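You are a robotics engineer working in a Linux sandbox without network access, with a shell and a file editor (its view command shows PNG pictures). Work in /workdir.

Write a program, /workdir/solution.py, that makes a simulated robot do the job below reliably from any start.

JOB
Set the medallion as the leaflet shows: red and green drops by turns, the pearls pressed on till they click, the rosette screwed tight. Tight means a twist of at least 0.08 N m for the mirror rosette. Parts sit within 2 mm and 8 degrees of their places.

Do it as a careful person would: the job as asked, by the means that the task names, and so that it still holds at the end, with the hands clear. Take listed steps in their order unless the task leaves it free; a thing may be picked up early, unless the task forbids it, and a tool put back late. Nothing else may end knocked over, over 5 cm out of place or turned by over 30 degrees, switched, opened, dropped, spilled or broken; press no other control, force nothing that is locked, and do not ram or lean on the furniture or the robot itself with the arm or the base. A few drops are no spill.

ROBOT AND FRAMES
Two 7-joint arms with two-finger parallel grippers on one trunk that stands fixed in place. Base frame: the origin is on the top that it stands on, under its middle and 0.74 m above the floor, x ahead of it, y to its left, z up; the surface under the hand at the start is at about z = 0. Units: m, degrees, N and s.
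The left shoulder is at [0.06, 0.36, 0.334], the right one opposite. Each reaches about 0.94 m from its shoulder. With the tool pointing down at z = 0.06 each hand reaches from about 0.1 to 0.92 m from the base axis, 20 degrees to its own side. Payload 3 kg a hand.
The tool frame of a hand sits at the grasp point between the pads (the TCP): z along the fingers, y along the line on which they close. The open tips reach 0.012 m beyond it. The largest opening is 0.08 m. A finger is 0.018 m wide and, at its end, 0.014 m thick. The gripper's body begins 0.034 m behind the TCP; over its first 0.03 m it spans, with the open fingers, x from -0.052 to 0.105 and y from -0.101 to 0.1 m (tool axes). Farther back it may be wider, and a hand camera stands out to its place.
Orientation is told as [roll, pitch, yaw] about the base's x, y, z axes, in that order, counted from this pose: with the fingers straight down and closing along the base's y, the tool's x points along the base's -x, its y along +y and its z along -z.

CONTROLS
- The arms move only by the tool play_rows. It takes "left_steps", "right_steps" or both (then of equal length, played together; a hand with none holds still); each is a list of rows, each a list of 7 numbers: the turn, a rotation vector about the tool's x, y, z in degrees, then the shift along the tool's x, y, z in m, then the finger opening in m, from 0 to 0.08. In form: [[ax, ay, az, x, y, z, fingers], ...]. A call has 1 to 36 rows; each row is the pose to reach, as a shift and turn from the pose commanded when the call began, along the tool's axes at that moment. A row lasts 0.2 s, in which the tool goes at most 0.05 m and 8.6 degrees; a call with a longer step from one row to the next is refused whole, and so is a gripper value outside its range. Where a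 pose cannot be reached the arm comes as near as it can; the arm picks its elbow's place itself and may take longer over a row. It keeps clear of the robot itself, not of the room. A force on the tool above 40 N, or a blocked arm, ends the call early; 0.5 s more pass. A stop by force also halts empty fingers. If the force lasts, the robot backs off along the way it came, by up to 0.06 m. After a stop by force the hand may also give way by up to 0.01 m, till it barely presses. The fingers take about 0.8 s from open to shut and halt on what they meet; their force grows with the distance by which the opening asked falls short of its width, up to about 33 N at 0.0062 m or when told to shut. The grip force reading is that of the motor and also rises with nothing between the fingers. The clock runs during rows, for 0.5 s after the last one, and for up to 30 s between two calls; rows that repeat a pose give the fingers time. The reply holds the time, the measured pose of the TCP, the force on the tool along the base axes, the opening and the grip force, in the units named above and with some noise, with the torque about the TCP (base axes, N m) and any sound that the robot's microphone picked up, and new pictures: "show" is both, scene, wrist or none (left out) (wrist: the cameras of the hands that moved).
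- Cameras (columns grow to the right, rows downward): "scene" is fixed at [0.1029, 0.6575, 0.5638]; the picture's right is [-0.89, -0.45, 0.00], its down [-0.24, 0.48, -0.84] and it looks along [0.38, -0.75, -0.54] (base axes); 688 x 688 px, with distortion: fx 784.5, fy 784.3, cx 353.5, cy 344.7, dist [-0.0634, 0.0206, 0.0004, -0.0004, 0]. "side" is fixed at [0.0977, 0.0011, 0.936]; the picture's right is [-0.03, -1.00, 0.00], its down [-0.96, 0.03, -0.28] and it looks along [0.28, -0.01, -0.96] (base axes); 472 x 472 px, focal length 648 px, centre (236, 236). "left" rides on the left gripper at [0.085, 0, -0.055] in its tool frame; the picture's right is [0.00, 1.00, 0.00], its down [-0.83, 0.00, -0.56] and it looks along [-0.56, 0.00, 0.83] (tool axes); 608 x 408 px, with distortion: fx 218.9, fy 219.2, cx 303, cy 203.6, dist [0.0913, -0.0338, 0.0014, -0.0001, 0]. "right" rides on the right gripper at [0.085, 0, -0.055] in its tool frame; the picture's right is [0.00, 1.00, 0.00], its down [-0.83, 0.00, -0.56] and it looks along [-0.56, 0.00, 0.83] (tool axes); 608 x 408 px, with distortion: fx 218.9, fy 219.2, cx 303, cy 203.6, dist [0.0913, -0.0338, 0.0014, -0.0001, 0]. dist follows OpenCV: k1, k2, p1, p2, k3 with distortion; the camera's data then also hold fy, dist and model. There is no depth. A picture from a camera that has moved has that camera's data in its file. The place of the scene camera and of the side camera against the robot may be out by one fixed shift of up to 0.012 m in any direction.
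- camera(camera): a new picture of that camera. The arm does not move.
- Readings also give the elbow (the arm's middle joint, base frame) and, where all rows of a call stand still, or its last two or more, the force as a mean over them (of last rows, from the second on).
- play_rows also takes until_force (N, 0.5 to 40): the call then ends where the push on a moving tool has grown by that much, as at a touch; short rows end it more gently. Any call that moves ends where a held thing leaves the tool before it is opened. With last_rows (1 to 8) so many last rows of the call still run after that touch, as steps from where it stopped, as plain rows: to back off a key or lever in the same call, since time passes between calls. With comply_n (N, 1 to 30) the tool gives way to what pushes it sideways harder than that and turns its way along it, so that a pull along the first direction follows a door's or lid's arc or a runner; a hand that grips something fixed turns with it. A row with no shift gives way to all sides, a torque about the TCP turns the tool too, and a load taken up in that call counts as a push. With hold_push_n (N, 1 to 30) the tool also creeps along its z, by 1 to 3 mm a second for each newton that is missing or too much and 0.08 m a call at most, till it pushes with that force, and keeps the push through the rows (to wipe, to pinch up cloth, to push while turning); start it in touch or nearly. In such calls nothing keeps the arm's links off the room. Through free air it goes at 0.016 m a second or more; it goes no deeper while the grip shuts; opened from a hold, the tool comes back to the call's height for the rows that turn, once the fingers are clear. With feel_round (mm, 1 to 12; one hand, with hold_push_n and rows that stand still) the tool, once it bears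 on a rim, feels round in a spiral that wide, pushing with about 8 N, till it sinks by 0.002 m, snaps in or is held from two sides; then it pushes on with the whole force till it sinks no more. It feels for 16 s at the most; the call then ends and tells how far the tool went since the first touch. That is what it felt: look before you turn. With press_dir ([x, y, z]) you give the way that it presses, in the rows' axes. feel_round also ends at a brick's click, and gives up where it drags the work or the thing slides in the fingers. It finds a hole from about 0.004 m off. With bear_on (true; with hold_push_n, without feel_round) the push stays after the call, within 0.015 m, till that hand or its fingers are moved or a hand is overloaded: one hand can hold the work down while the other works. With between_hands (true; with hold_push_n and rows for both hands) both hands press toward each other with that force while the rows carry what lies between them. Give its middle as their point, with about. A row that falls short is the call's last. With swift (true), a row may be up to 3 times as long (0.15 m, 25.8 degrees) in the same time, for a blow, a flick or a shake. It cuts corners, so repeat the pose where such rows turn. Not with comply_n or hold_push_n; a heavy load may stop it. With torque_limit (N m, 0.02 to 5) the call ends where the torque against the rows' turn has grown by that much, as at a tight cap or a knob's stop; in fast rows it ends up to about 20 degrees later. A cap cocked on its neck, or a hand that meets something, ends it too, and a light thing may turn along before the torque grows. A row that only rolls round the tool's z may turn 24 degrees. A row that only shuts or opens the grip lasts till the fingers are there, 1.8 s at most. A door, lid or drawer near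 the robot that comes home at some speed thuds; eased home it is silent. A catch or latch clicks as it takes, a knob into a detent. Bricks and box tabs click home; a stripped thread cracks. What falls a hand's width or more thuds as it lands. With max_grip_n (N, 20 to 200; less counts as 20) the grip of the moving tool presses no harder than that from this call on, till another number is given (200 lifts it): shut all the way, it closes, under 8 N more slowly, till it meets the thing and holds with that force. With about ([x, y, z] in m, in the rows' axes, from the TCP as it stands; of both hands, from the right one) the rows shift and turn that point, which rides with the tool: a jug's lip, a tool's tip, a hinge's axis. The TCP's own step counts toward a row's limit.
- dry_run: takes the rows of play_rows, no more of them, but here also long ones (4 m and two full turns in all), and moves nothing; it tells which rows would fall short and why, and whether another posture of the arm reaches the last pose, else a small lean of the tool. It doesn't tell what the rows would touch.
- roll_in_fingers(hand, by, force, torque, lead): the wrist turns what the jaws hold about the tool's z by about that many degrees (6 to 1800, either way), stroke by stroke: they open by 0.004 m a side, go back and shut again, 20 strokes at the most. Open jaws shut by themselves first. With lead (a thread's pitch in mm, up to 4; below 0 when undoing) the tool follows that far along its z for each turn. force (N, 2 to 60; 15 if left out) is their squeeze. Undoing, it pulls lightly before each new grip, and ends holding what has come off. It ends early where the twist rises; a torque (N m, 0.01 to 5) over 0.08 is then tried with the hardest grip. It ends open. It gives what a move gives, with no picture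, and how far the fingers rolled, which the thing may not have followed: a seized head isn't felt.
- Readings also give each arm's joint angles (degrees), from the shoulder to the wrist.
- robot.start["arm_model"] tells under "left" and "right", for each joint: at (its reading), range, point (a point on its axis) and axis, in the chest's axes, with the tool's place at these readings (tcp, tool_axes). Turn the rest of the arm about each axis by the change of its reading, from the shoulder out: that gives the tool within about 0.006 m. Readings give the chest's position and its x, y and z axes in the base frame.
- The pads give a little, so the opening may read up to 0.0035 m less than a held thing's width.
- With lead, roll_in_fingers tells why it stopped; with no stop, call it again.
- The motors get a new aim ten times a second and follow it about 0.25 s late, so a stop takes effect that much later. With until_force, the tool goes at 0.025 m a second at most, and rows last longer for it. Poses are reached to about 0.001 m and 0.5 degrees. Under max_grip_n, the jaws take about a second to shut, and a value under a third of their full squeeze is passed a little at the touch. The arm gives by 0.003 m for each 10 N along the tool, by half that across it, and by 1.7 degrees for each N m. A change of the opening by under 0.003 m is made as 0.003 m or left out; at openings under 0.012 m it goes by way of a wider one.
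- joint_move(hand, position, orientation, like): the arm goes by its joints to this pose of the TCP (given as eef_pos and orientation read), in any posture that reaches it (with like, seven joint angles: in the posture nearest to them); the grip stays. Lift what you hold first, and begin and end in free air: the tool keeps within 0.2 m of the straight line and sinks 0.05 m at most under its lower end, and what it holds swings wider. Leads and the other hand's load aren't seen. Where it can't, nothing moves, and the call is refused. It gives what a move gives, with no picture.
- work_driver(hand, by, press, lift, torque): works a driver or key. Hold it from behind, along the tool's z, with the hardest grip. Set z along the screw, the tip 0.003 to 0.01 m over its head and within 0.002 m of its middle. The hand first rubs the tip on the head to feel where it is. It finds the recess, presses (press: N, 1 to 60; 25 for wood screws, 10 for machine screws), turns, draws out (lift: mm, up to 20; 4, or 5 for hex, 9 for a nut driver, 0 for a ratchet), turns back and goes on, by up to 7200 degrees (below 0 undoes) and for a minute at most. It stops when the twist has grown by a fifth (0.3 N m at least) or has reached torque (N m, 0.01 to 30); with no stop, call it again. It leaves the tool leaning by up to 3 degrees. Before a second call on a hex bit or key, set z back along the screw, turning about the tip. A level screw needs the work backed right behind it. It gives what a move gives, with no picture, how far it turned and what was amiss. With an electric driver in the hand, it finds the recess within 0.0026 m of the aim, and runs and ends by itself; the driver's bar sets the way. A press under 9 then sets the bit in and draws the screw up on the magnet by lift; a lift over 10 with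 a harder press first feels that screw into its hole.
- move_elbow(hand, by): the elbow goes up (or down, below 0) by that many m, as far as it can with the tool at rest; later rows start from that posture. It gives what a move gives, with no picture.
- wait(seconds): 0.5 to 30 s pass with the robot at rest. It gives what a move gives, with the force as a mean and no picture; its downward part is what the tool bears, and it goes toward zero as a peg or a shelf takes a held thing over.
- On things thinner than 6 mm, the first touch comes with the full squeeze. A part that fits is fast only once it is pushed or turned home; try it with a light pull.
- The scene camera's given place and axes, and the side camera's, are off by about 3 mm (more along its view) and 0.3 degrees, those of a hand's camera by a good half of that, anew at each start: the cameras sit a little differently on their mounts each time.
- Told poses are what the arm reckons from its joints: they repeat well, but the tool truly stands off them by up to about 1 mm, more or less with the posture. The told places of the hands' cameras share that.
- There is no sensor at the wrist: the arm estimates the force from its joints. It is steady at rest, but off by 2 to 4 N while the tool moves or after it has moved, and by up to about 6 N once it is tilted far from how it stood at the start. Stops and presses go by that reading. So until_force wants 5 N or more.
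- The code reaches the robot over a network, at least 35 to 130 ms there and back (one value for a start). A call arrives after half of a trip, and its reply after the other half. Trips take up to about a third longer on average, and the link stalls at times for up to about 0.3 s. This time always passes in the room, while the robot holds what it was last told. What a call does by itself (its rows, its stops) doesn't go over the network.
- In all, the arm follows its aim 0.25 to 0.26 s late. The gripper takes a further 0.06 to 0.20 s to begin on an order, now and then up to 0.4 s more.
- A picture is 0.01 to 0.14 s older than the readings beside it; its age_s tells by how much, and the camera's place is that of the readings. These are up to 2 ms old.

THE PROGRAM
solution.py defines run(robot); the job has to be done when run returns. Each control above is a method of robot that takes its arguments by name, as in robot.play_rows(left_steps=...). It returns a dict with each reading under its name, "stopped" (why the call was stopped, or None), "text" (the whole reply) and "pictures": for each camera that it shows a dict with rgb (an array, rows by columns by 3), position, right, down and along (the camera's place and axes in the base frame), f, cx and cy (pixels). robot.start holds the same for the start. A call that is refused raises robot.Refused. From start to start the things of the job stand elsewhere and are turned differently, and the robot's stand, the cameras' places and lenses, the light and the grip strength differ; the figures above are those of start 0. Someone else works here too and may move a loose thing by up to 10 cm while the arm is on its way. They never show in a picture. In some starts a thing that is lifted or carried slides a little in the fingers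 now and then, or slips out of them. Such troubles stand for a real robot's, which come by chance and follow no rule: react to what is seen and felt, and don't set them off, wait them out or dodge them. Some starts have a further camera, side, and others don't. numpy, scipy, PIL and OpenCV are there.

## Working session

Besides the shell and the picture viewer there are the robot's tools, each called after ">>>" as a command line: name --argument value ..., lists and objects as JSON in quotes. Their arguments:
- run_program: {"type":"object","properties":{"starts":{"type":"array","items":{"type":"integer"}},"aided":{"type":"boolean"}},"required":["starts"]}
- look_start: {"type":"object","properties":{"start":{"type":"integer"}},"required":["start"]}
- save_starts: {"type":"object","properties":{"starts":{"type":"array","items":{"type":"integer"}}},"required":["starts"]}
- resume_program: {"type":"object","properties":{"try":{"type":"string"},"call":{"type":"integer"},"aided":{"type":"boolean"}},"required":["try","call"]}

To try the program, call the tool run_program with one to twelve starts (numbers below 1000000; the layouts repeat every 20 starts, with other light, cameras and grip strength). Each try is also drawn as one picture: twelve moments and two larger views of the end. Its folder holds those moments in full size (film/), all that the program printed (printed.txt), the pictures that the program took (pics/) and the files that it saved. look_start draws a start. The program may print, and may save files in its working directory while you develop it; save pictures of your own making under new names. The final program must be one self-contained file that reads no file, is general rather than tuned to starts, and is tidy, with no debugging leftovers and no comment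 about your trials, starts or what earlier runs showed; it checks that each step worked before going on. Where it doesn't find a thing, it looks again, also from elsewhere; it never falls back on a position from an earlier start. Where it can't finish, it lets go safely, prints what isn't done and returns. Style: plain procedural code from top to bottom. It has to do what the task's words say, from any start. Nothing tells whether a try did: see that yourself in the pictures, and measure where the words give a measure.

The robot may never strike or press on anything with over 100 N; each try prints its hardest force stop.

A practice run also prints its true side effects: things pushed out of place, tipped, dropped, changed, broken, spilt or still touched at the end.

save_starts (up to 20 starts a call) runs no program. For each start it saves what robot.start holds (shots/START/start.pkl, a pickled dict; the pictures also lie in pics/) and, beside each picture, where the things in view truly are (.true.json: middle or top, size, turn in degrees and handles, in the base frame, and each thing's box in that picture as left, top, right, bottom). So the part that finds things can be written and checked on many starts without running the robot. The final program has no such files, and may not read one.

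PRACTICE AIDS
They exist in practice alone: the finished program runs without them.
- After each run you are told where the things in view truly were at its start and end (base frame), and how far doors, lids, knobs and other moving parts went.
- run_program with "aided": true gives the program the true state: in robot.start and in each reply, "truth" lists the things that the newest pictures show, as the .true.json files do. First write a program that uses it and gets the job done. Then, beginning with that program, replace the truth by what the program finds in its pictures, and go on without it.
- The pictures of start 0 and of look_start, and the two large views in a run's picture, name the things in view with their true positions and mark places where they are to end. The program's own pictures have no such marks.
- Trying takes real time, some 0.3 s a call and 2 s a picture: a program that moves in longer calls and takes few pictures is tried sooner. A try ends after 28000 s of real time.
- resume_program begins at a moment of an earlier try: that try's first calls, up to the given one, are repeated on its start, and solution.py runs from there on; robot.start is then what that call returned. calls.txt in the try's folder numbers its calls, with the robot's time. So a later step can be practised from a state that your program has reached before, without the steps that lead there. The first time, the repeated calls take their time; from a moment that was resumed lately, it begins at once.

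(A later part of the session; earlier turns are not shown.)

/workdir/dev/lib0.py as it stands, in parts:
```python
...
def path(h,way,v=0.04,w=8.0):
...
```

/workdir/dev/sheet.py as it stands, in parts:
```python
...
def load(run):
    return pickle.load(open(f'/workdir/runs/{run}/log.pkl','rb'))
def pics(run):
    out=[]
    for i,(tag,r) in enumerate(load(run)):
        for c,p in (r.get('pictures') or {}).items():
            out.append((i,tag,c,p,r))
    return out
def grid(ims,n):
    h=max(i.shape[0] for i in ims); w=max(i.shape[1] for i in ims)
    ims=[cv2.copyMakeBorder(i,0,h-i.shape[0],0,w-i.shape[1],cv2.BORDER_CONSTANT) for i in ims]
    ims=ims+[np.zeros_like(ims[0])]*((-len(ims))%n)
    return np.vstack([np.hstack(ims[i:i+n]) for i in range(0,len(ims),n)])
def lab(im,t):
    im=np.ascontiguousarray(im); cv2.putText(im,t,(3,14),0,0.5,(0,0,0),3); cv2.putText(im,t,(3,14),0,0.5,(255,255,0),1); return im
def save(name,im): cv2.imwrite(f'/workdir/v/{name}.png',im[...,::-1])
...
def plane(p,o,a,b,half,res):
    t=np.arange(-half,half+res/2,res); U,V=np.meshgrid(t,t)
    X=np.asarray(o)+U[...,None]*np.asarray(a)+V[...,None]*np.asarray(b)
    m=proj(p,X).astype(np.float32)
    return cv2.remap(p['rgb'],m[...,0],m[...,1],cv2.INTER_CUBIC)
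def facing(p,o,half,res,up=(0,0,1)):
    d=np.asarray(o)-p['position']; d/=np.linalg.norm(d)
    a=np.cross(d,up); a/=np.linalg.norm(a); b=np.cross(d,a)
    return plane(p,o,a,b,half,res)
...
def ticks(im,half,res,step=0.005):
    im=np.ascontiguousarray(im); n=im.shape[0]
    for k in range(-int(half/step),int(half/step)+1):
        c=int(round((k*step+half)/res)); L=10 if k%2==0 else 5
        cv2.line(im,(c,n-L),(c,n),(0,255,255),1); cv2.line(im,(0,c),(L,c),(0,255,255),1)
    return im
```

```bash
cd /workdir; head -22 runs/005_start10/printed.txt | cut -c1-900; grep -A4 "^B\|^press\|^on\|^rel\|^after" runs/005_start10/printed.txt | grep -v "^c \|^a(\|^--\|stopped in\|>> \[\]" | sed 's/right t [0-9.]* //; s/err.*F/F/; s/TRUE//; s/half drilled pearl/P/; s/medallion frame/F/;s/green drop stone/G/;s/mirror rosette/R/' | tr -s ' ' | awk '/^[Bpora]/{printf "\n"} {printf "%s",$0}' | cut -c1-170;  python3 - <<'E'
import sys; sys.path.insert(0,'dev')
from sheet import *
P=pics('005_start10')
save('a',grid([lab(cv2.resize(p[3]['rgb'][::-1,::-1][58:258,203:403],None,fx=1.5,fy=1.5,interpolation=cv2.INTER_CUBIC),f'{p[0]} {p[1]}') for p in P],6))
E
```

```text
 left t 2.2 p [0.3495 0.4005 0.3002] err [-0.5  0.5  0.2] [-0.3  0.  -0.1] F [0.7, -0.1, -2.0] w 0.08
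{'stopped': None, 'text': "right hand would fall short: row 1, 2 (row 1: the arm would meet the robot's body; short by 0.028 m and 7.0 degrees; no clear posture reaches the last pose from here)", 'right hand would fall short': "row 1, 2 (row 1: the arm would meet the robot's body; short by 0.028 m and 7.0 degrees; no clear posture reaches the last pose from here)", 'truth': [{'name': 'red drop stone', 'centre': [0.433, 0.062, 0.017], 'size': [0.028, 0.017, 0.013], 'yaw': -109.0, 'tilt': 0, 'foot_top_z': [0.01, 0.023]}, {'name': 'green drop stone', 'centre': [0.328, -0.331, 0.007], 'size': [0.028, 0.017, 0.013], 'yaw': -117.0, 'tilt': 0, 'foot_top_z': [0.0, 0.013]}, {'name': 'red drop stone', 'centre': [0.264, 0.152, 0.017], 'size': [0.028, 0.017, 0.013], 'yaw': -9.0, 'tilt': 0, 'foot_top_z': [0.01, 0.023]}, {'name': 'green drop stone', 'centre': [0.356, -0.139, 0.017], 'size': [0.028, 0.
{'stopped': None, 'text': 'every row is in reach', 'every row is in reach': '', 'truth': [{'name': 'red drop stone', 'centre': [0.433, 0.062, 0.017], 'size': [0.028, 0.017, 0.013], 'yaw': -109.0, 'tilt': 0, 'foot_top_z': [0.01, 0.023]}, {'name': 'green drop stone', 'centre': [0.328, -0.331, 0.007], 'size': [0.028, 0.017, 0.013], 'yaw': -117.0, 'tilt': 0, 'foot_top_z': [0.0, 0.013]}, {'name': 'red drop stone', 'centre': [0.264, 0.152, 0.017], 'size': [0.028, 0.017, 0.013], 'yaw': -9.0, 'tilt': 0, 'foot_top_z': [0.01, 0.023]}, {'name': 'green drop stone', 'centre': [0.356, -0.139, 0.017], 'size': [0.028, 0.017, 0.013], 'yaw': 162.0, 'tilt': 0, 'foot_top_z': [0.01, 0.023]}, {'name': 'red drop stone', 'centre': [0.466, -0.172, 0.017], 'size': [0.028, 0.017, 0.013], 'yaw': -77.0, 'tilt': 0, 'foot_top_z': [0.01, 0.023]}, {'name': 'green drop stone', 'centre': [0.345, -0.243, 0.017], 'size': [0
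 right t 5.5 p [0.3606 0.0573 0.0796] err [ 0.6  0.3 -0.4] [-0.1  0.1  0. ] F [-0.1, 0.9, -1.4] w 0.022
 right t 8.5 p [0.3605 0.0571 0.0797] err [ 0.5  0.1 -0.3] [-0.2 -0.1  0. ] F [0.0, 2.0, -0.6] w 0.022
 right t 9.6 p [0.3599 0.0566 0.0228] err [-0.1 -0.4 -0.7] [-0.2 -0.1 -0.2] F [-0.2, 1.3, 0.4] w 0.022
held right t 11.6 p [0.3598 0.0566 0.0229] err [-0.2 -0.4 -0.6] [-0.2 -0.1 -0.2] F [0.0, 1.2, 0.3] w 0.0142
   >> [] gf 28.7 0.1
 right t 12.6 p [0.3604 0.0569 0.0793] err [ 0.4 -0.1 -0.7] [-0.2 -0.1 -0.2] F [-0.9, -0.5, -0.8] w 0.0142
 right t 14.0 p [ 0.3303 -0.0599  0.1598] err [ 0.3  0.1 -0.2] [-0.1  0.  -0.1] F [1.2, 1.8, -1.4] w 0.0142
pearl right t 15.9 p [ 0.3306 -0.0603  0.1595] err [ 0.6 -0.3 -0.5] [-0.2  -0.06  0.02] F [2.5, 0.6, -1.0] w 0.0142
[11.0, -5.9, 26.1, 161.1, 109.0, 46.5, -151.0]
 left t 18.8 p [0.3392 0.3164 0.2441] err [ 9.2 66.4 44.1] [19.12 19.09 35.81] F [-0.3, 1.3, 0.7] w 0.08
pearl left t 20.7 p [0.461  0.1187 0.1003] err [131.  138.7 -59.7] [19.24 19.07 35.88] F [0.8, -0.6, -0.4] w 0.08
[-67.4, -58.3, 101.0, 148.3, 116.8, 68.1, -94.5]
pearl left t 21.5 p [0.4728 0.1123 0.1269] err [142.8 132.3 -63.1] [19.15 19.03 35.88] F [-0.9, 0.2, -0.3] w 0.08
 left t 22.5 p [0.446  0.1418 0.1123] err [116.  131.8 -47.7] [18.97 18.93 35.88] F [0.0, -0.6, 0.2] w 0.08
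 right t 24.0 p [ 0.3305 -0.0605  0.1601] err [ 0.5 -0.5  0.1] [0.1 0.  0.1] F [-0.2, 0.3, 1.0] w 0.0142
 right t 26.2 p [ 0.3299 -0.0597  0.16  ] err [-0.1  0.3  0. ] [ 0.    0.08 -0.01] F [-0.1, 1.4, -1.9] w 0.0142
 left t 28.5 p [0.3329 0.3434 0.3083] err [ 2.9 43.4 58.3] [19.01 18.86 35.95] F [-1.0, -0.7, 0.1] w 0.08
 right t 31.3 p [ 0.3295 -0.0598  0.1603] err [-0.5  0.2  0.3] [-0.   0.1  0.2] F [-0.5, 0.4, -1.4] w 0.0142
 right t 34.3 p [ 0.3177 -0.0401  0.0796] err [ 0.7 -0.1 -0.4] [-0.   0.1 -0. ] F [0.1, 0.0, -1.0] w 0.0142

B(0, 0) p [ 0.3173 -0.04 0.0503] F [1.1, 0.7, 1.7] w 0.0142 ('P', [0.317, -0.04, 0.044], 102.0, 0) ('F', [0.37, -0.04, 0.026], -90.0, 0)
B(1, 0) p [ 0.3175 -0.0401 0.0504] F [-0.2, 0.1, 1.8] w 0.0142 ('P', [0.318, -0.04, 0.044], 102.0, 1) ('F', [0.37, -0.04, 0.026], -90.0, 0)
B(1.5, 0) p [ 0.319 -0.0399 0.054 ] F [-0.7, 0.7, -0.9] w 0.0142 ('P', [0.319, -0.04, 0.048], 105.0, 7) ('F', [0.37, -0.04, 0.026], -90.0, 0)
B(2, 0) p [ 0.3185 -0.0402 0.0508] F [-2.4, 0.6, 1.9] w 0.0139 ('P', [0.318, -0.04, 0.045], 106.0, 8) ('F', [0.371, -0.04, 0.026], -90.0, 0)
B(2.5, 0) p [ 0.3195 -0.0402 0.0509] F [-1.1, 1.7, 0.0] w 0.0139 ('P', [0.319, -0.04, 0.045], 109.0, 7) ('F', [0.371, -0.04, 0.026], -90.0, 0)
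B(-1, 0) p [ 0.3164 -0.0399 0.0551] F [0.6, 0.7, -2.6] w 0.0139 ('P', [0.316, -0.04, 0.05], 109.0, 7) ('F', [0.371, -0.04, 0.026], -90.0, 0)
B(-1.5, 0) p [ 0.3155 -0.04 0.055 ] F [0.7, 0.1, 0.9] w 0.0139 ('P', [0.315, -0.04, 0.05], 109.0, 7) ('F', [0.371, -0.04, 0.026], -90.0, 0)
B(-2, 0) p [ 0.3154 -0.0399 0.055 ] F [0.9, 0.0, -0.5] w 0.0139 ('P', [0.315, -0.04, 0.049], 109.0, 7) ('F', [0.371, -0.04, 0.026], -90.0, 0)
B(-2.5, 0) p [ 0.3146 -0.0404 0.0541] F [-1.4, 2.2, 0.3] w 0.0139 ('P', [0.314, -0.04, 0.049], 110.0, 7) ('F', [0.371, -0.04, 0.026], -90.0, 0)
B(0, 1) p [ 0.3163 -0.0395 0.0549] F [0.2, -0.8, -0.8] w 0.0139 ('P', [0.316, -0.039, 0.049], 110.0, 7) ('F', [0.371, -0.04, 0.026], -90.0, 0)
B(0, 1.5) p [ 0.317 -0.0381 0.0548] F [-0.2, -0.2, -0.7] w 0.0139 ('P', [0.316, -0.038, 0.049], 110.0, 7) ('F', [0.371, -0.04, 0.026], -90.0, 0)
B(0, 2) p [ 0.3172 -0.0383 0.0549] F [0.6, 1.8, -0.1] w 0.0139 ('P', [0.317, -0.038, 0.049], 110.0, 7) ('F', [0.372, -0.04, 0.026], -90.0, 0)
B(0, 2.5) p [ 0.3168 -0.0371 0.0546] F [0.1, 1.3, -0.1] w 0.0139 ('P', [0.316, -0.037, 0.049], 110.0, 7) ('F', [0.372, -0.04, 0.026], -90.0, 0)
B(0, -1) p [ 0.3174 -0.0406 0.0545] F [-1.3, 1.3, 1.4] w 0.0139 ('P', [0.317, -0.041, 0.049], 110.0, 7) ('F', [0.372, -0.04, 0.026], -90.0, 0)
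B(0, -1.5) p [ 0.3172 -0.0422 0.0547] F [-1.9, -1.6, -2.2] w 0.0139 ('P', [0.317, -0.042, 0.049], 110.0, 7) ('F', [0.372, -0.04, 0.026], -90.0, 0)
B(0, -2) p [ 0.3163 -0.0419 0.0546] F [1.9, -0.2, -0.4] w 0.0139 ('P', [0.316, -0.042, 0.049], 110.0, 6) ('F', [0.372, -0.04, 0.026], -90.0, 0)
B(0, -2.5) p [ 0.3171 -0.0421 0.0545] F [-0.6, 0.8, -1.3] w 0.0139 ('P', [0.316, -0.042, 0.049], 110.0, 6) ('F', [0.372, -0.04, 0.026], -90.0, 0)
B(0, 0) p [ 0.3166 -0.0397 0.0544] F [1.1, 2.5, -0.9] w 0.0139 ('P', [0.316, -0.04, 0.049], 110.0, 6) ('F', [0.372, -0.04, 0.026], -90.0, 0)
on p [ 0.3172 -0.0402 0.0546] F [0.3, 1.9, 0.4] w 0.0139
rel p [ 0.3172 -0.0402 0.0545] F [0.6, 2.4, -0.5] w 0.0217 ('P', [0.256, -0.126, 0.017], -154.0, 0) p [ 0.3172 -0.0405 0.0798] F [1.0, 1.6, -1.5] w 0.0217 p [ 0.3172 -0.0
press p [ 0.3174 -0.0404 0.0635] F [1.7, 0.7, -0.7] w 0.0 ('P', [0.256, -0.126, 0.017], -154.0, 0)
press p [ 0.3173 -0.0402 0.0625] F [1.1, 0.0, -0.1] w 0.0 ('P', [0.256, -0.126, 0.017], -154.0, 0)
press p [ 0.3174 -0.0405 0.0616] F [0.8, 0.6, -1.0] w 0.0 ('P', [0.256, -0.126, 0.017], -154.0, 0)
press p [ 0.3173 -0.0405 0.0605] F [0.0, -0.4, -1.9] w 0.0 ('P', [0.256, -0.126, 0.017], -154.0, 0)
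press p [ 0.3172 -0.0404 0.0593] F [-0.9, 0.1, -0.5] w 0.0 ('P', [0.256, -0.126, 0.017], -154.0, 0)
press p [ 0.3174 -0.0403 0.0585] F [-1.1, -0.3, 0.0] w 0.0 ('P', [0.256, -0.126, 0.017], -154.0, 0)
press p [ 0.3174 -0.0403 0.0574] F [0.4, 0.2, 1.8] w 0.0 ('P', [0.256, -0.126, 0.017], -154.0, 0)
press p [ 0.3174 -0.0403 0.0563] F [1.4, 0.3, 1.7] w 0.0 ('P', [0.256, -0.126, 0.017], -154.0, 0)
press p [ 0.3173 -0.0403 0.0554] F [-0.6, 0.9, 2.8] w 0.0 ('P', [0.256, -0.126, 0.017], -154.0, 0)
press p [ 0.3176 -0.0405 0.0544] F [-1.3, 0.8, 2.9] w 0.0 ('P', [0.256, -0.126, 0.017], -154.0, 0)
press p [ 0.3176 -0.0404 0.0544] F [-2.0, -0.1, 6.3] w 0.0 ('P', [0.256, -0.126, 0.017], -154.0, 0)
press p [ 0.3176 -0.0404 0.0544] F [-2.7, -1.1, 9.2] w 0.0 ('P', [0.256, -0.126, 0.017], -154.0, 0)
press p [ 0.3176 -0.0404 0.0544] F [-3.3, -2.0, 12.7] w 0.0 ('P', [0.256, -0.126, 0.017], -154.0, 0)
press p [ 0.3176 -0.0404 0.0544] F [-3.9, -2.9, 15.9] w 0.0 ('P', [0.256, -0.126, 0.017], -154.0, 0)
after p [ 0.3171 -0.0402 0.0797] F [0.6, 1.6, -0.5] w 0.0 ('P', [0.256, -0.126, 0.017], -154.0, 0)
pre p [ 0.3492 -0.2403 0.0801] F [0.4, 1.6, -0.6] w 0.0261
at p [ 0.3498 -0.2399 0.0276] F [1.4, 1.5, -0.7] w 0.0261held p [ 0.3497 -0.2402 0.0277] F [1.5, 1.7, -0.6] w 0.0154
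B(0, 0) p [ 0.3709 -0.0054 0.0541] F [0.1, -0.8, 0.1] w 0.0154 ('G', [0.371, -0.011, 0.043], 90.0, 0) ('F', [0.372, -0.04, 0.026], -90.0, 0)
B(1, 0) p [ 0.371 -0.006 0.0516] F [0.0, -0.4, 0.1] w 0.0154 ('G', [0.371, -0.011, 0.041], 90.0, 0) ('F', [0.371, -0.04, 0.026], -90.0, 0)
B(1.5, 0) p [ 0.3708 -0.0053 0.0537] F [0.3, -1.0, -0.1] w 0.0154 ('G', [0.37, -0.01, 0.043], 90.0, 0) ('F', [0.371, -0.04, 0.026], -90.0, 0)
B(2, 0) p [ 0.3712 -0.0056 0.0533] F [1.0, 1.7, -1.4] w 0.0154 ('G', [0.371, -0.011, 0.042], 90.0, 0) ('F', [0.371, -0.04, 0.026], -90.0, 0)
B(2.5, 0) p [ 0.373 -0.0052 0.0556] F [-1.0, 0.9, 1.2] w 0.0154 ('G', [0.373, -0.01, 0.045], 90.0, 0) ('F', [0.371, -0.04, 0.026], -90.0, 0)
B(-1, 0) p [ 0.3704 -0.0057 0.0536] F [1.8, 2.3, 1.0] w 0.0154 ('G', [0.37, -0.011, 0.043], 90.0, 0) ('F', [0.371, -0.04, 0.026], -90.0, 0)
B(-1.5, 0) p [ 0.3677 -0.0052 0.0554] F [0.3, 1.0, 1.2] w 0.0154 ('G', [0.367, -0.01, 0.045], 90.0, 0) ('F', [0.371, -0.04, 0.026], -90.0, 0)
B(-2, 0) p [ 0.3682 -0.0056 0.0554] F [1.2, 1.1, 1.9] w 0.0154 ('G', [0.368, -0.011, 0.045], 90.0, 0) ('F', [0.371, -0.04, 0.026], -90.0, 0)
B(-2.5, 0) p [ 0.3673 -0.0053 0.0555] F [-1.8, 0.8, 1.0] w 0.0154 ('G', [0.367, -0.01, 0.045], 90.0, 0) ('F', [0.371, -0.04, 0.026], -90.0, 0)
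B(0, 1) p [ 0.3706 -0.0052 0.0535] F [-0.8, 1.1, 0.4] w 0.0154 ('G', [0.37, -0.01, 0.043], 90.0, 0) ('F', [0.371, -0.04, 0.026], -90.0, 0)
B(0, 1.5) p [ 0.369 -0.0036 0.0554] F [-0.3, 1.9, 0.6] w 0.0154 ('G', [0.369, -0.009, 0.044], 90.0, 0) ('F', [0.371, -0.04, 0.026], -90.0, 0)
B(0, 2) p [ 0.3701 -0.0031 0.0552] F [0.8, 3.4, -0.5] w 0.0154 ('G', [0.37, -0.008, 0.044], 91.0, 1) ('F', [0.371, -0.04, 0.026], -90.0, 0)
B(0, 2.5) p [ 0.3695 -0.003 0.0556] F [-0.3, 1.0, -0.6] w 0.0154 ('G', [0.369, -0.008, 0.044], 91.0, 2) ('F', [0.371, -0.04, 0.026], -90.0, 0)
B(0, -1) p [ 0.3704 -0.0063 0.0514] F [-0.8, 1.7, 0.8] w 0.0154 ('G', [0.37, -0.012, 0.041], 91.0, 0) ('F', [0.371, -0.04, 0.026], -90.0, 0)
B(0, -1.5) p [ 0.3706 -0.0065 0.0517] F [1.3, 1.2, 1.4] w 0.0154 ('G', [0.37, -0.012, 0.042], 91.0, 5) ('F', [0.371, -0.04, 0.026], -89.0, 0)
B(0, -2) p [ 0.3702 -0.0079 0.0532] F [3.8, 2.2, 1.5] w 0.0154 ('G', [0.37, -0.013, 0.043], 90.0, 7) ('F', [0.371, -0.04, 0.026], -89.0, 0)
B(0, -2.5) p [ 0.3704 -0.0081 0.0533] F [1.4, 3.1, 1.1] w 0.0154 ('G', [0.37, -0.013, 0.043], 90.0, 7) ('F', [0.371, -0.04, 0.026], -89.0, 0)
B(0, 0) p [ 0.3696 -0.0061 0.0525] F [-0.4, 1.0, 1.2] w 0.0154 ('G', [0.37, -0.011, 0.042], 90.0, 5) ('F', [0.37, -0.04, 0.026], -89.0, 0)
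on p [ 0.3695 -0.0059 0.0515] F [0.4, 1.1, -0.7] w 0.0154
rel p [ 0.3695 -0.0059 0.0515] F [0.3, 1.0, -1.1] w 0.0223 ('G', [0.37, -0.011, 0.041], 90.0, 0)
after p [ 0.3693 -0.006 0.0806] F [1.4, 2.1, -0.9] w 0.0223 ('G', [0.37, -0.011, 0.041], 90.0, 0) p [ 0.4216 -0.1706 0.0814] F [0.3, 1.2, 0.4] w 0.0502 p [ 0.4222 -0.1695
B(0, 0) p [ 0.3693 -0.0403 0.0592] F [0.9, 1.3, 1.4] w 0.036 ('R', [0.37, -0.04, 0.048], 90.0, 0) ('F', [0.37, -0.04, 0.026], -89.0, 0)
B(1, 0) p [ 0.3718 -0.0397 0.064 ] F [0.4, 0.6, -0.2] w 0.036 ('R', [0.372, -0.04, 0.053], 90.0, 0) ('F', [0.37, -0.04, 0.026], -89.0, 0)
B(1.5, 0) p [ 0.3708 -0.0401 0.0626] F [-0.3, 1.3, -1.0] w 0.036 ('R', [0.371, -0.04, 0.052], 90.0, 0) ('F', [0.37, -0.04, 0.026], -89.0, 0)
B(2, 0) p [ 0.3716 -0.0394 0.0639] F [0.3, 1.0, -0.8] w 0.036 ('R', [0.372, -0.04, 0.053], 90.0, 0) ('F', [0.37, -0.04, 0.026], -89.0, 0)
B(2.5, 0) p [ 0.3735 -0.04 0.0645] F [0.6, 0.6, -0.2] w 0.036 ('R', [0.374, -0.04, 0.054], 90.0, 1) ('F', [0.37, -0.04, 0.026], -89.0, 0)
B(-1, 0) p [ 0.3685 -0.0408 0.0592] F [0.5, 2.7, 1.0] w 0.036 ('R', [0.369, -0.041, 0.048], 90.0, 0) ('F', [0.37, -0.041, 0.026], -89.0, 0)
B(-1.5, 0) p [ 0.3688 -0.0396 0.0623] F [1.6, 0.5, -0.5] w 0.036 ('R', [0.37, -0.04, 0.051], 90.0, 1) ('F', [0.369, -0.04, 0.026], -89.0, 0)
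B(-2, 0) p [ 0.3682 -0.0401 0.0594] F [1.9, 0.9, 0.7] w 0.0357 ('R', [0.369, -0.04, 0.048], 90.0, 0) ('F', [0.369, -0.04, 0.026], -90.0, 0)
B(-2.5, 0) p [ 0.3675 -0.0394 0.0633] F [0.5, 0.4, 0.1] w 0.0357 ('R', [0.368, -0.04, 0.052], 90.0, 0) ('F', [0.368, -0.041, 0.026], -90.0, 0)
B(0, 1) p [ 0.3694 -0.0396 0.065 ] F [-0.6, 1.6, 1.9] w 0.0357 ('R', [0.37, -0.04, 0.054], 90.0, 0) ('F', [0.368, -0.041, 0.026], -90.0, 0)
B(0, 1.5) p [ 0.3701 -0.0386 0.0649] F [0.2, 0.4, 1.2] w 0.0357 ('R', [0.371, -0.038, 0.054], 90.0, 0) ('F', [0.368, -0.041, 0.026], -90.0, 0)
B(0, 2) p [ 0.3701 -0.0376 0.0649] F [1.6, 0.7, -2.1] w 0.0357 ('R', [0.371, -0.038, 0.054], 90.0, 0) ('F', [0.368, -0.041, 0.026], -90.0, 0)
B(0, 2.5) p [ 0.3705 -0.0377 0.0649] F [0.4, 0.6, 0.2] w 0.0357 ('R', [0.371, -0.038, 0.054], 90.0, 0) ('F', [0.368, -0.041, 0.026], -90.0, 0)
B(0, -1) p [ 0.3698 -0.0408 0.064 ] F [0.3, -0.2, 0.8] w 0.0357 ('R', [0.37, -0.041, 0.053], 90.0, 1) ('F', [0.368, -0.041, 0.026], -90.0, 0)
B(0, -1.5) p [ 0.3702 -0.0419 0.0649] F [1.1, 0.8, -0.4] w 0.0357 ('R', [0.371, -0.042, 0.054], 90.0, 1) ('F', [0.368, -0.041, 0.026], -90.0, 0)
B(0, -2) p [ 0.369 -0.0417 0.0638] F [0.1, 1.9, 0.9] w 0.0357 ('R', [0.37, -0.042, 0.053], 90.0, 1) ('F', [0.368, -0.041, 0.026], -90.0, 0)
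B(0, -2.5) p [ 0.3708 -0.0424 0.0648] F [-0.3, 1.8, 0.8] w 0.0357 ('R', [0.371, -0.042, 0.054], 90.0, 1) ('F', [0.368, -0.041, 0.026], -90.0, 0)
B(0, 0) p [ 0.3698 -0.0403 0.0645] F [2.7, -0.7, 0.2] w 0.0357 ('R', [0.371, -0.04, 0.053], 90.0, 1) ('F', [0.368, -0.041, 0.026], -90.0, 0)
```

View /workdir/v/a.png

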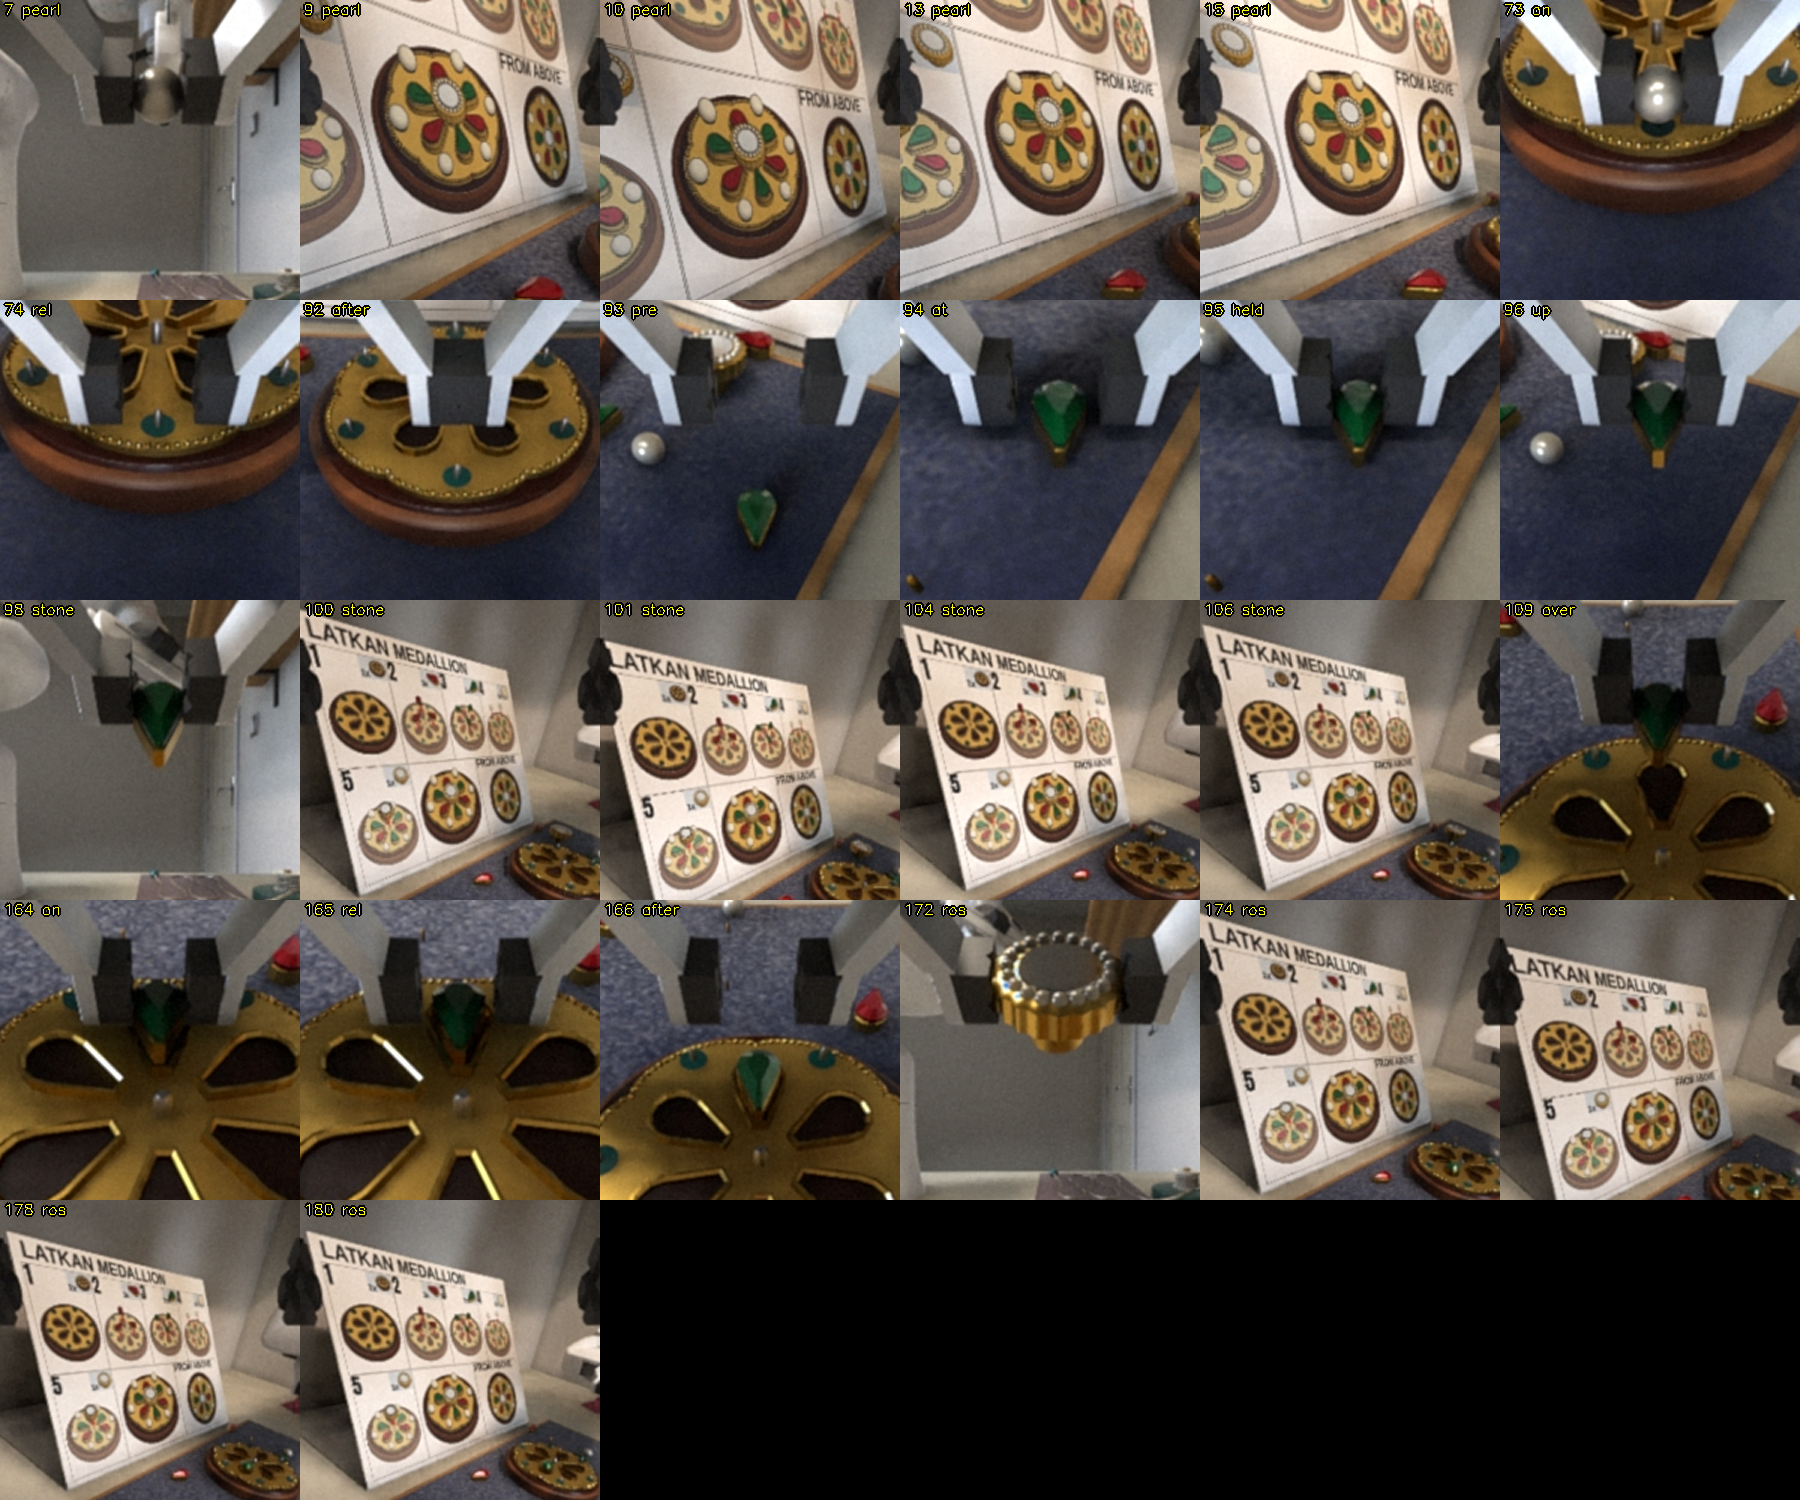

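```bash
cd /workdir
cat > dev/kin.py <<'E'
import numpy as np,pickle
from scipy.spatial.transform import Rotation as Rot
R0=np.diag([-1.,1,-1])
def rpy(r,p,y): return Rot.from_euler('xyz',[r,p,y],degrees=True).as_matrix()@R0
st=pickle.load(open('/workdir/shots/10/start.pkl','rb'))
M=st['arm_model']; CH=np.array(st['chest position'])
def fk(h,q):
    m=M[h]; R=np.eye(3); t=CH.copy(); ax=[];pt=[]
    for a,p,d in zip(np.array(m['axis']),np.array(m['point']),np.radians(q-np.array(m['at']))):
        ax.append(R@a); pt.append(R@p+t)
        Q=Rot.from_rotvec(a*d).as_matrix(); t=t+R@(p-Q@p); R=R@Q
    return R@np.array(m['tcp'])+t,R@np.array(m['tool_axes']).T,np.array(ax),np.array(pt)
def ik(h,p,R,q,it=60):
    lo,hi=np.array(M[h]['range']).T; q=np.array(q,float)
    for i in range(it):
        t,Q,ax,pt=fk(h,q); e=np.r_[p-t,0.3*Rot.from_matrix(R@Q.T).as_rotvec()]
        J=np.vstack([np.cross(ax,t-pt).T,0.3*ax.T]); Ji=J.T@np.linalg.inv(J@J.T+1e-4*np.eye(6))
        u=(2*q-lo-hi)/(hi-lo); g=-u**3*0.3*(i<it-12)
        d=Ji@e+(np.eye(7)-Ji@J)@g; d*=min(1,0.4/abs(d).max())
        q=np.clip(q+np.degrees(d),lo,hi)
    return q,np.linalg.norm(e),min((q-lo).min(),(hi-q).min())
E
python3 - <<'E'
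import sys; sys.path.insert(0,'dev')
from kin import *
rng=np.random.default_rng(0)
def best(h,p,R):
    lo,hi=np.array(M[h]['range']).T; out=[]
    for k in range(14):
        q,e,m=ik(h,np.array(p),R,rng.uniform(lo,hi)*0.6+0.2*(lo+hi))
        if e<1e-3 and not any(abs(q-o[0]).max()<15 for o in out): out.append((q,m))
    for q,m in sorted(out,key=lambda o:-o[1])[:3]: print('   ',h,np.round(q),round(m),'elbow',np.round(fk(h,q)[3][3],2))
for x in (0.25,0.33):
  for y in (-0.04,):
    print(x,y); best('right',[x,y-.02,.14],rpy(0,-56,90)); best('left',[x,y+.02,.14],rpy(0,-56,-90))
print('cam up'); best('right',[.33,-.06,.14],rpy(0,56,-90))
print('fwd 60');best('right',[.36,-.06,.14],rpy(0,-56,60)); best('left',[.36,-0.02,.14],rpy(0,-56,-60))
print('back');best('right',[.30,-.06,.14],rpy(0,-56,120)); best('left',[.30,-0.02,.14],rpy(0,-56,-120))
print('vert'); best('right',[.37,-.04,.06],rpy(0,0,0)); best('right',[.25,-.29,.02],rpy(0,0,0));best('left',[.25,-.29,.02],rpy(0,0,0))
E
```

```text
0.25 -0.04
    right [ 109.  -81. -122.  163. -133.   17.   16.] 11 elbow [ 0.23 -0.64  0.34]
    right [  52.   -9.   -4.  169.  125.   43. -161.] 5 elbow [ 0.08 -0.34  0.66]
    right [  12.  -12.   37.  170.  125.   48. -156.] 4 elbow [ 0.05 -0.31  0.66]
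    left [  54.   -0.    4.  158.  135.   39. -161.] 16 elbow [0.1  0.29 0.65]
    left [  37.   -0.   20.  158.  135.   39. -161.] 16 elbow [0.1  0.29 0.65]
    left [   9.   -0.   49.  158.  135.   39. -161.] 16 elbow [0.1  0.29 0.65]
0.33 -0.04
    right [ -64.   74.   61.  154. -115.    7.    5.] 20 elbow [ 0.26 -0.61  0.38]
    right [ -57.   12.   93.  159.  110.   36. -161.] 15 elbow [ 0.16 -0.37  0.64]
    right [  52.   -1.  -16.  160.  111.   45. -156.] 14 elbow [ 0.12 -0.32  0.65]
    left [   9.    8.   38.  150.  120.   37. -158.] 24 elbow [0.16 0.29 0.64]
    left [  29.    6.   18.  150.  121.   39. -156.] 24 elbow [0.15 0.28 0.64]
    left [  61.    6.  -14.  151.  121.   42. -154.] 23 elbow [0.13 0.27 0.64]
cam up
    right [-55.  26.  89. 157. 109.  23.  12.] 17 elbow [ 0.21 -0.43  0.62]
    right [ 75.  -1. -38. 160. 111.  45.  23.] 14 elbow [ 0.12 -0.32  0.65]
    right [ 47.  -1. -11. 160. 111.  46.  24.] 14 elbow [ 0.12 -0.32  0.65]
fwd 60
    right [ 141.   31.  -88.  162.  151.   50. -137.] 12 elbow [-0.02 -0.19  0.6 ]
    right [ -39.  -31.   92.  162.  151.   50. -137.] 12 elbow [-0.02 -0.19  0.6 ]
    right [ -25.   -2.   68.  159.  153.   36. -166.] 11 elbow [ 0.11 -0.3   0.65]
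    left [ -40.  -45.  102.  152.  155.   47. -121.] 9 elbow [-0.07  0.15  0.54]
    left [ 127.   22.  -71.  149.  158.   37. -147.] 6 elbow [0.04 0.2  0.62]
back
    right [  56.    3.  -24.  155.   78.   59. -154.] 19 elbow [ 0.14 -0.3   0.65]
    right [  31.    3.    1.  155.   78.   58. -154.] 19 elbow [ 0.14 -0.31  0.65]
    right [   5.    3.   27.  155.   77.   57. -153.] 19 elbow [ 0.15 -0.31  0.65]
    left [  52.    9.   -9.  147.   86.   55. -150.] 27 elbow [0.15 0.27 0.63]
    left [  18.    9.   25.  147.   83.   51. -150.] 27 elbow [0.17 0.29 0.63]
    left [ -61.  -36.  103.  147.  101.   85. -149.] 27 elbow [0.03 0.15 0.58]
vert
    right [-57. -51. 112. 140.  76.  48.  -4.] 34 elbow [-0.02 -0.1   0.51]
    right [ 96.  25. -43. 144.  45.  24.  14.] 30 elbow [ 0.1  -0.17  0.59]
    right [ 68.  18. -19. 146.  19.  17.  32.] 28 elbow [ 0.15 -0.21  0.61]
    right [ 76.  18. -29. 168. 117.  10. -69.] 6 elbow [ 0.14 -0.21  0.61]
    right [  16.   19.   -3.  158. -161.   -3. -187.] 3 elbow [ 0.24 -0.32  0.61]
    right [ -81.   38.   61.  173. -111.   35.   89.] 1 elbow [ 0.17 -0.57  0.56]
    left [ 89.  50. -17.  94.  21.  39.  61.] 49 elbow [0.09 0.07 0.48]
    left [102.  55. -32.  92.  39.  44.  52.] 44 elbow [0.04 0.06 0.46]
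    left [-60. -73. 120.  89.  71.  62.  40.] 26 elbow [-0.04  0.05  0.38]
```

```bash
cd /workdir; python3 - <<'E'
import sys; sys.path.insert(0,'dev')
from sheet import *
P={p[0]:p[3] for p in pics('002_start0') if p[2]=='right'}
# plane sweep for leaflet
def ncc(a,b):
    a=a-cv2.GaussianBlur(a,(0,0),6); b=b-cv2.GaussianBlur(b,(0,0),6); return (a*b).sum()/np.sqrt((a*a).sum()*(b*b).sum())
from scipy.optimize import minimize
def view(i,x0,t,half=0.08,res=0.001,s=0.1,y=-0.057):
    u=np.array([np.sin(t),0,np.cos(t)]); return plane(P[i],np.array([x0,y,0])+u*s,(0,-1,0),-u,half,res)
def sc(v): 
    g=[view(i,v[0],v[1]).astype(np.float32).mean(2) for i in (1,3,5,6,7)]
    return -sum(ncc(g[i],g[j]) for i in range(5) for j in range(i))
b=min(((sc([x,t]),x,t) for x in np.arange(.51,.54,.004) for t in np.radians(np.arange(20,45,2))))
r=minimize(sc,b[1:],method='Nelder-Mead'); print(r.x[0],np.degrees(r.x[1]),r.fun)
a=ticks(view(1,*r.x,0.24,0.0006,0.15),0.24,0.0006,0.01)
c=[0.228,-0.076,0.007]
z=[facing(P[i],c,0.014,0.00014) for i in (20,21,22,23,24)]+[facing(P[18],[.404,-.193,.017],0.014,0.00014),facing(P[15],[.365,.08,.017],0.02,0.0002),facing(P[18],[.486,-.13,.015],0.025,0.00025)]
z=grid(z,2)
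save('a',grid([a,z],2)[:,:1230])
E
```

```text
0.5185118472352623 30.182242747396238 -8.487993240356445
```

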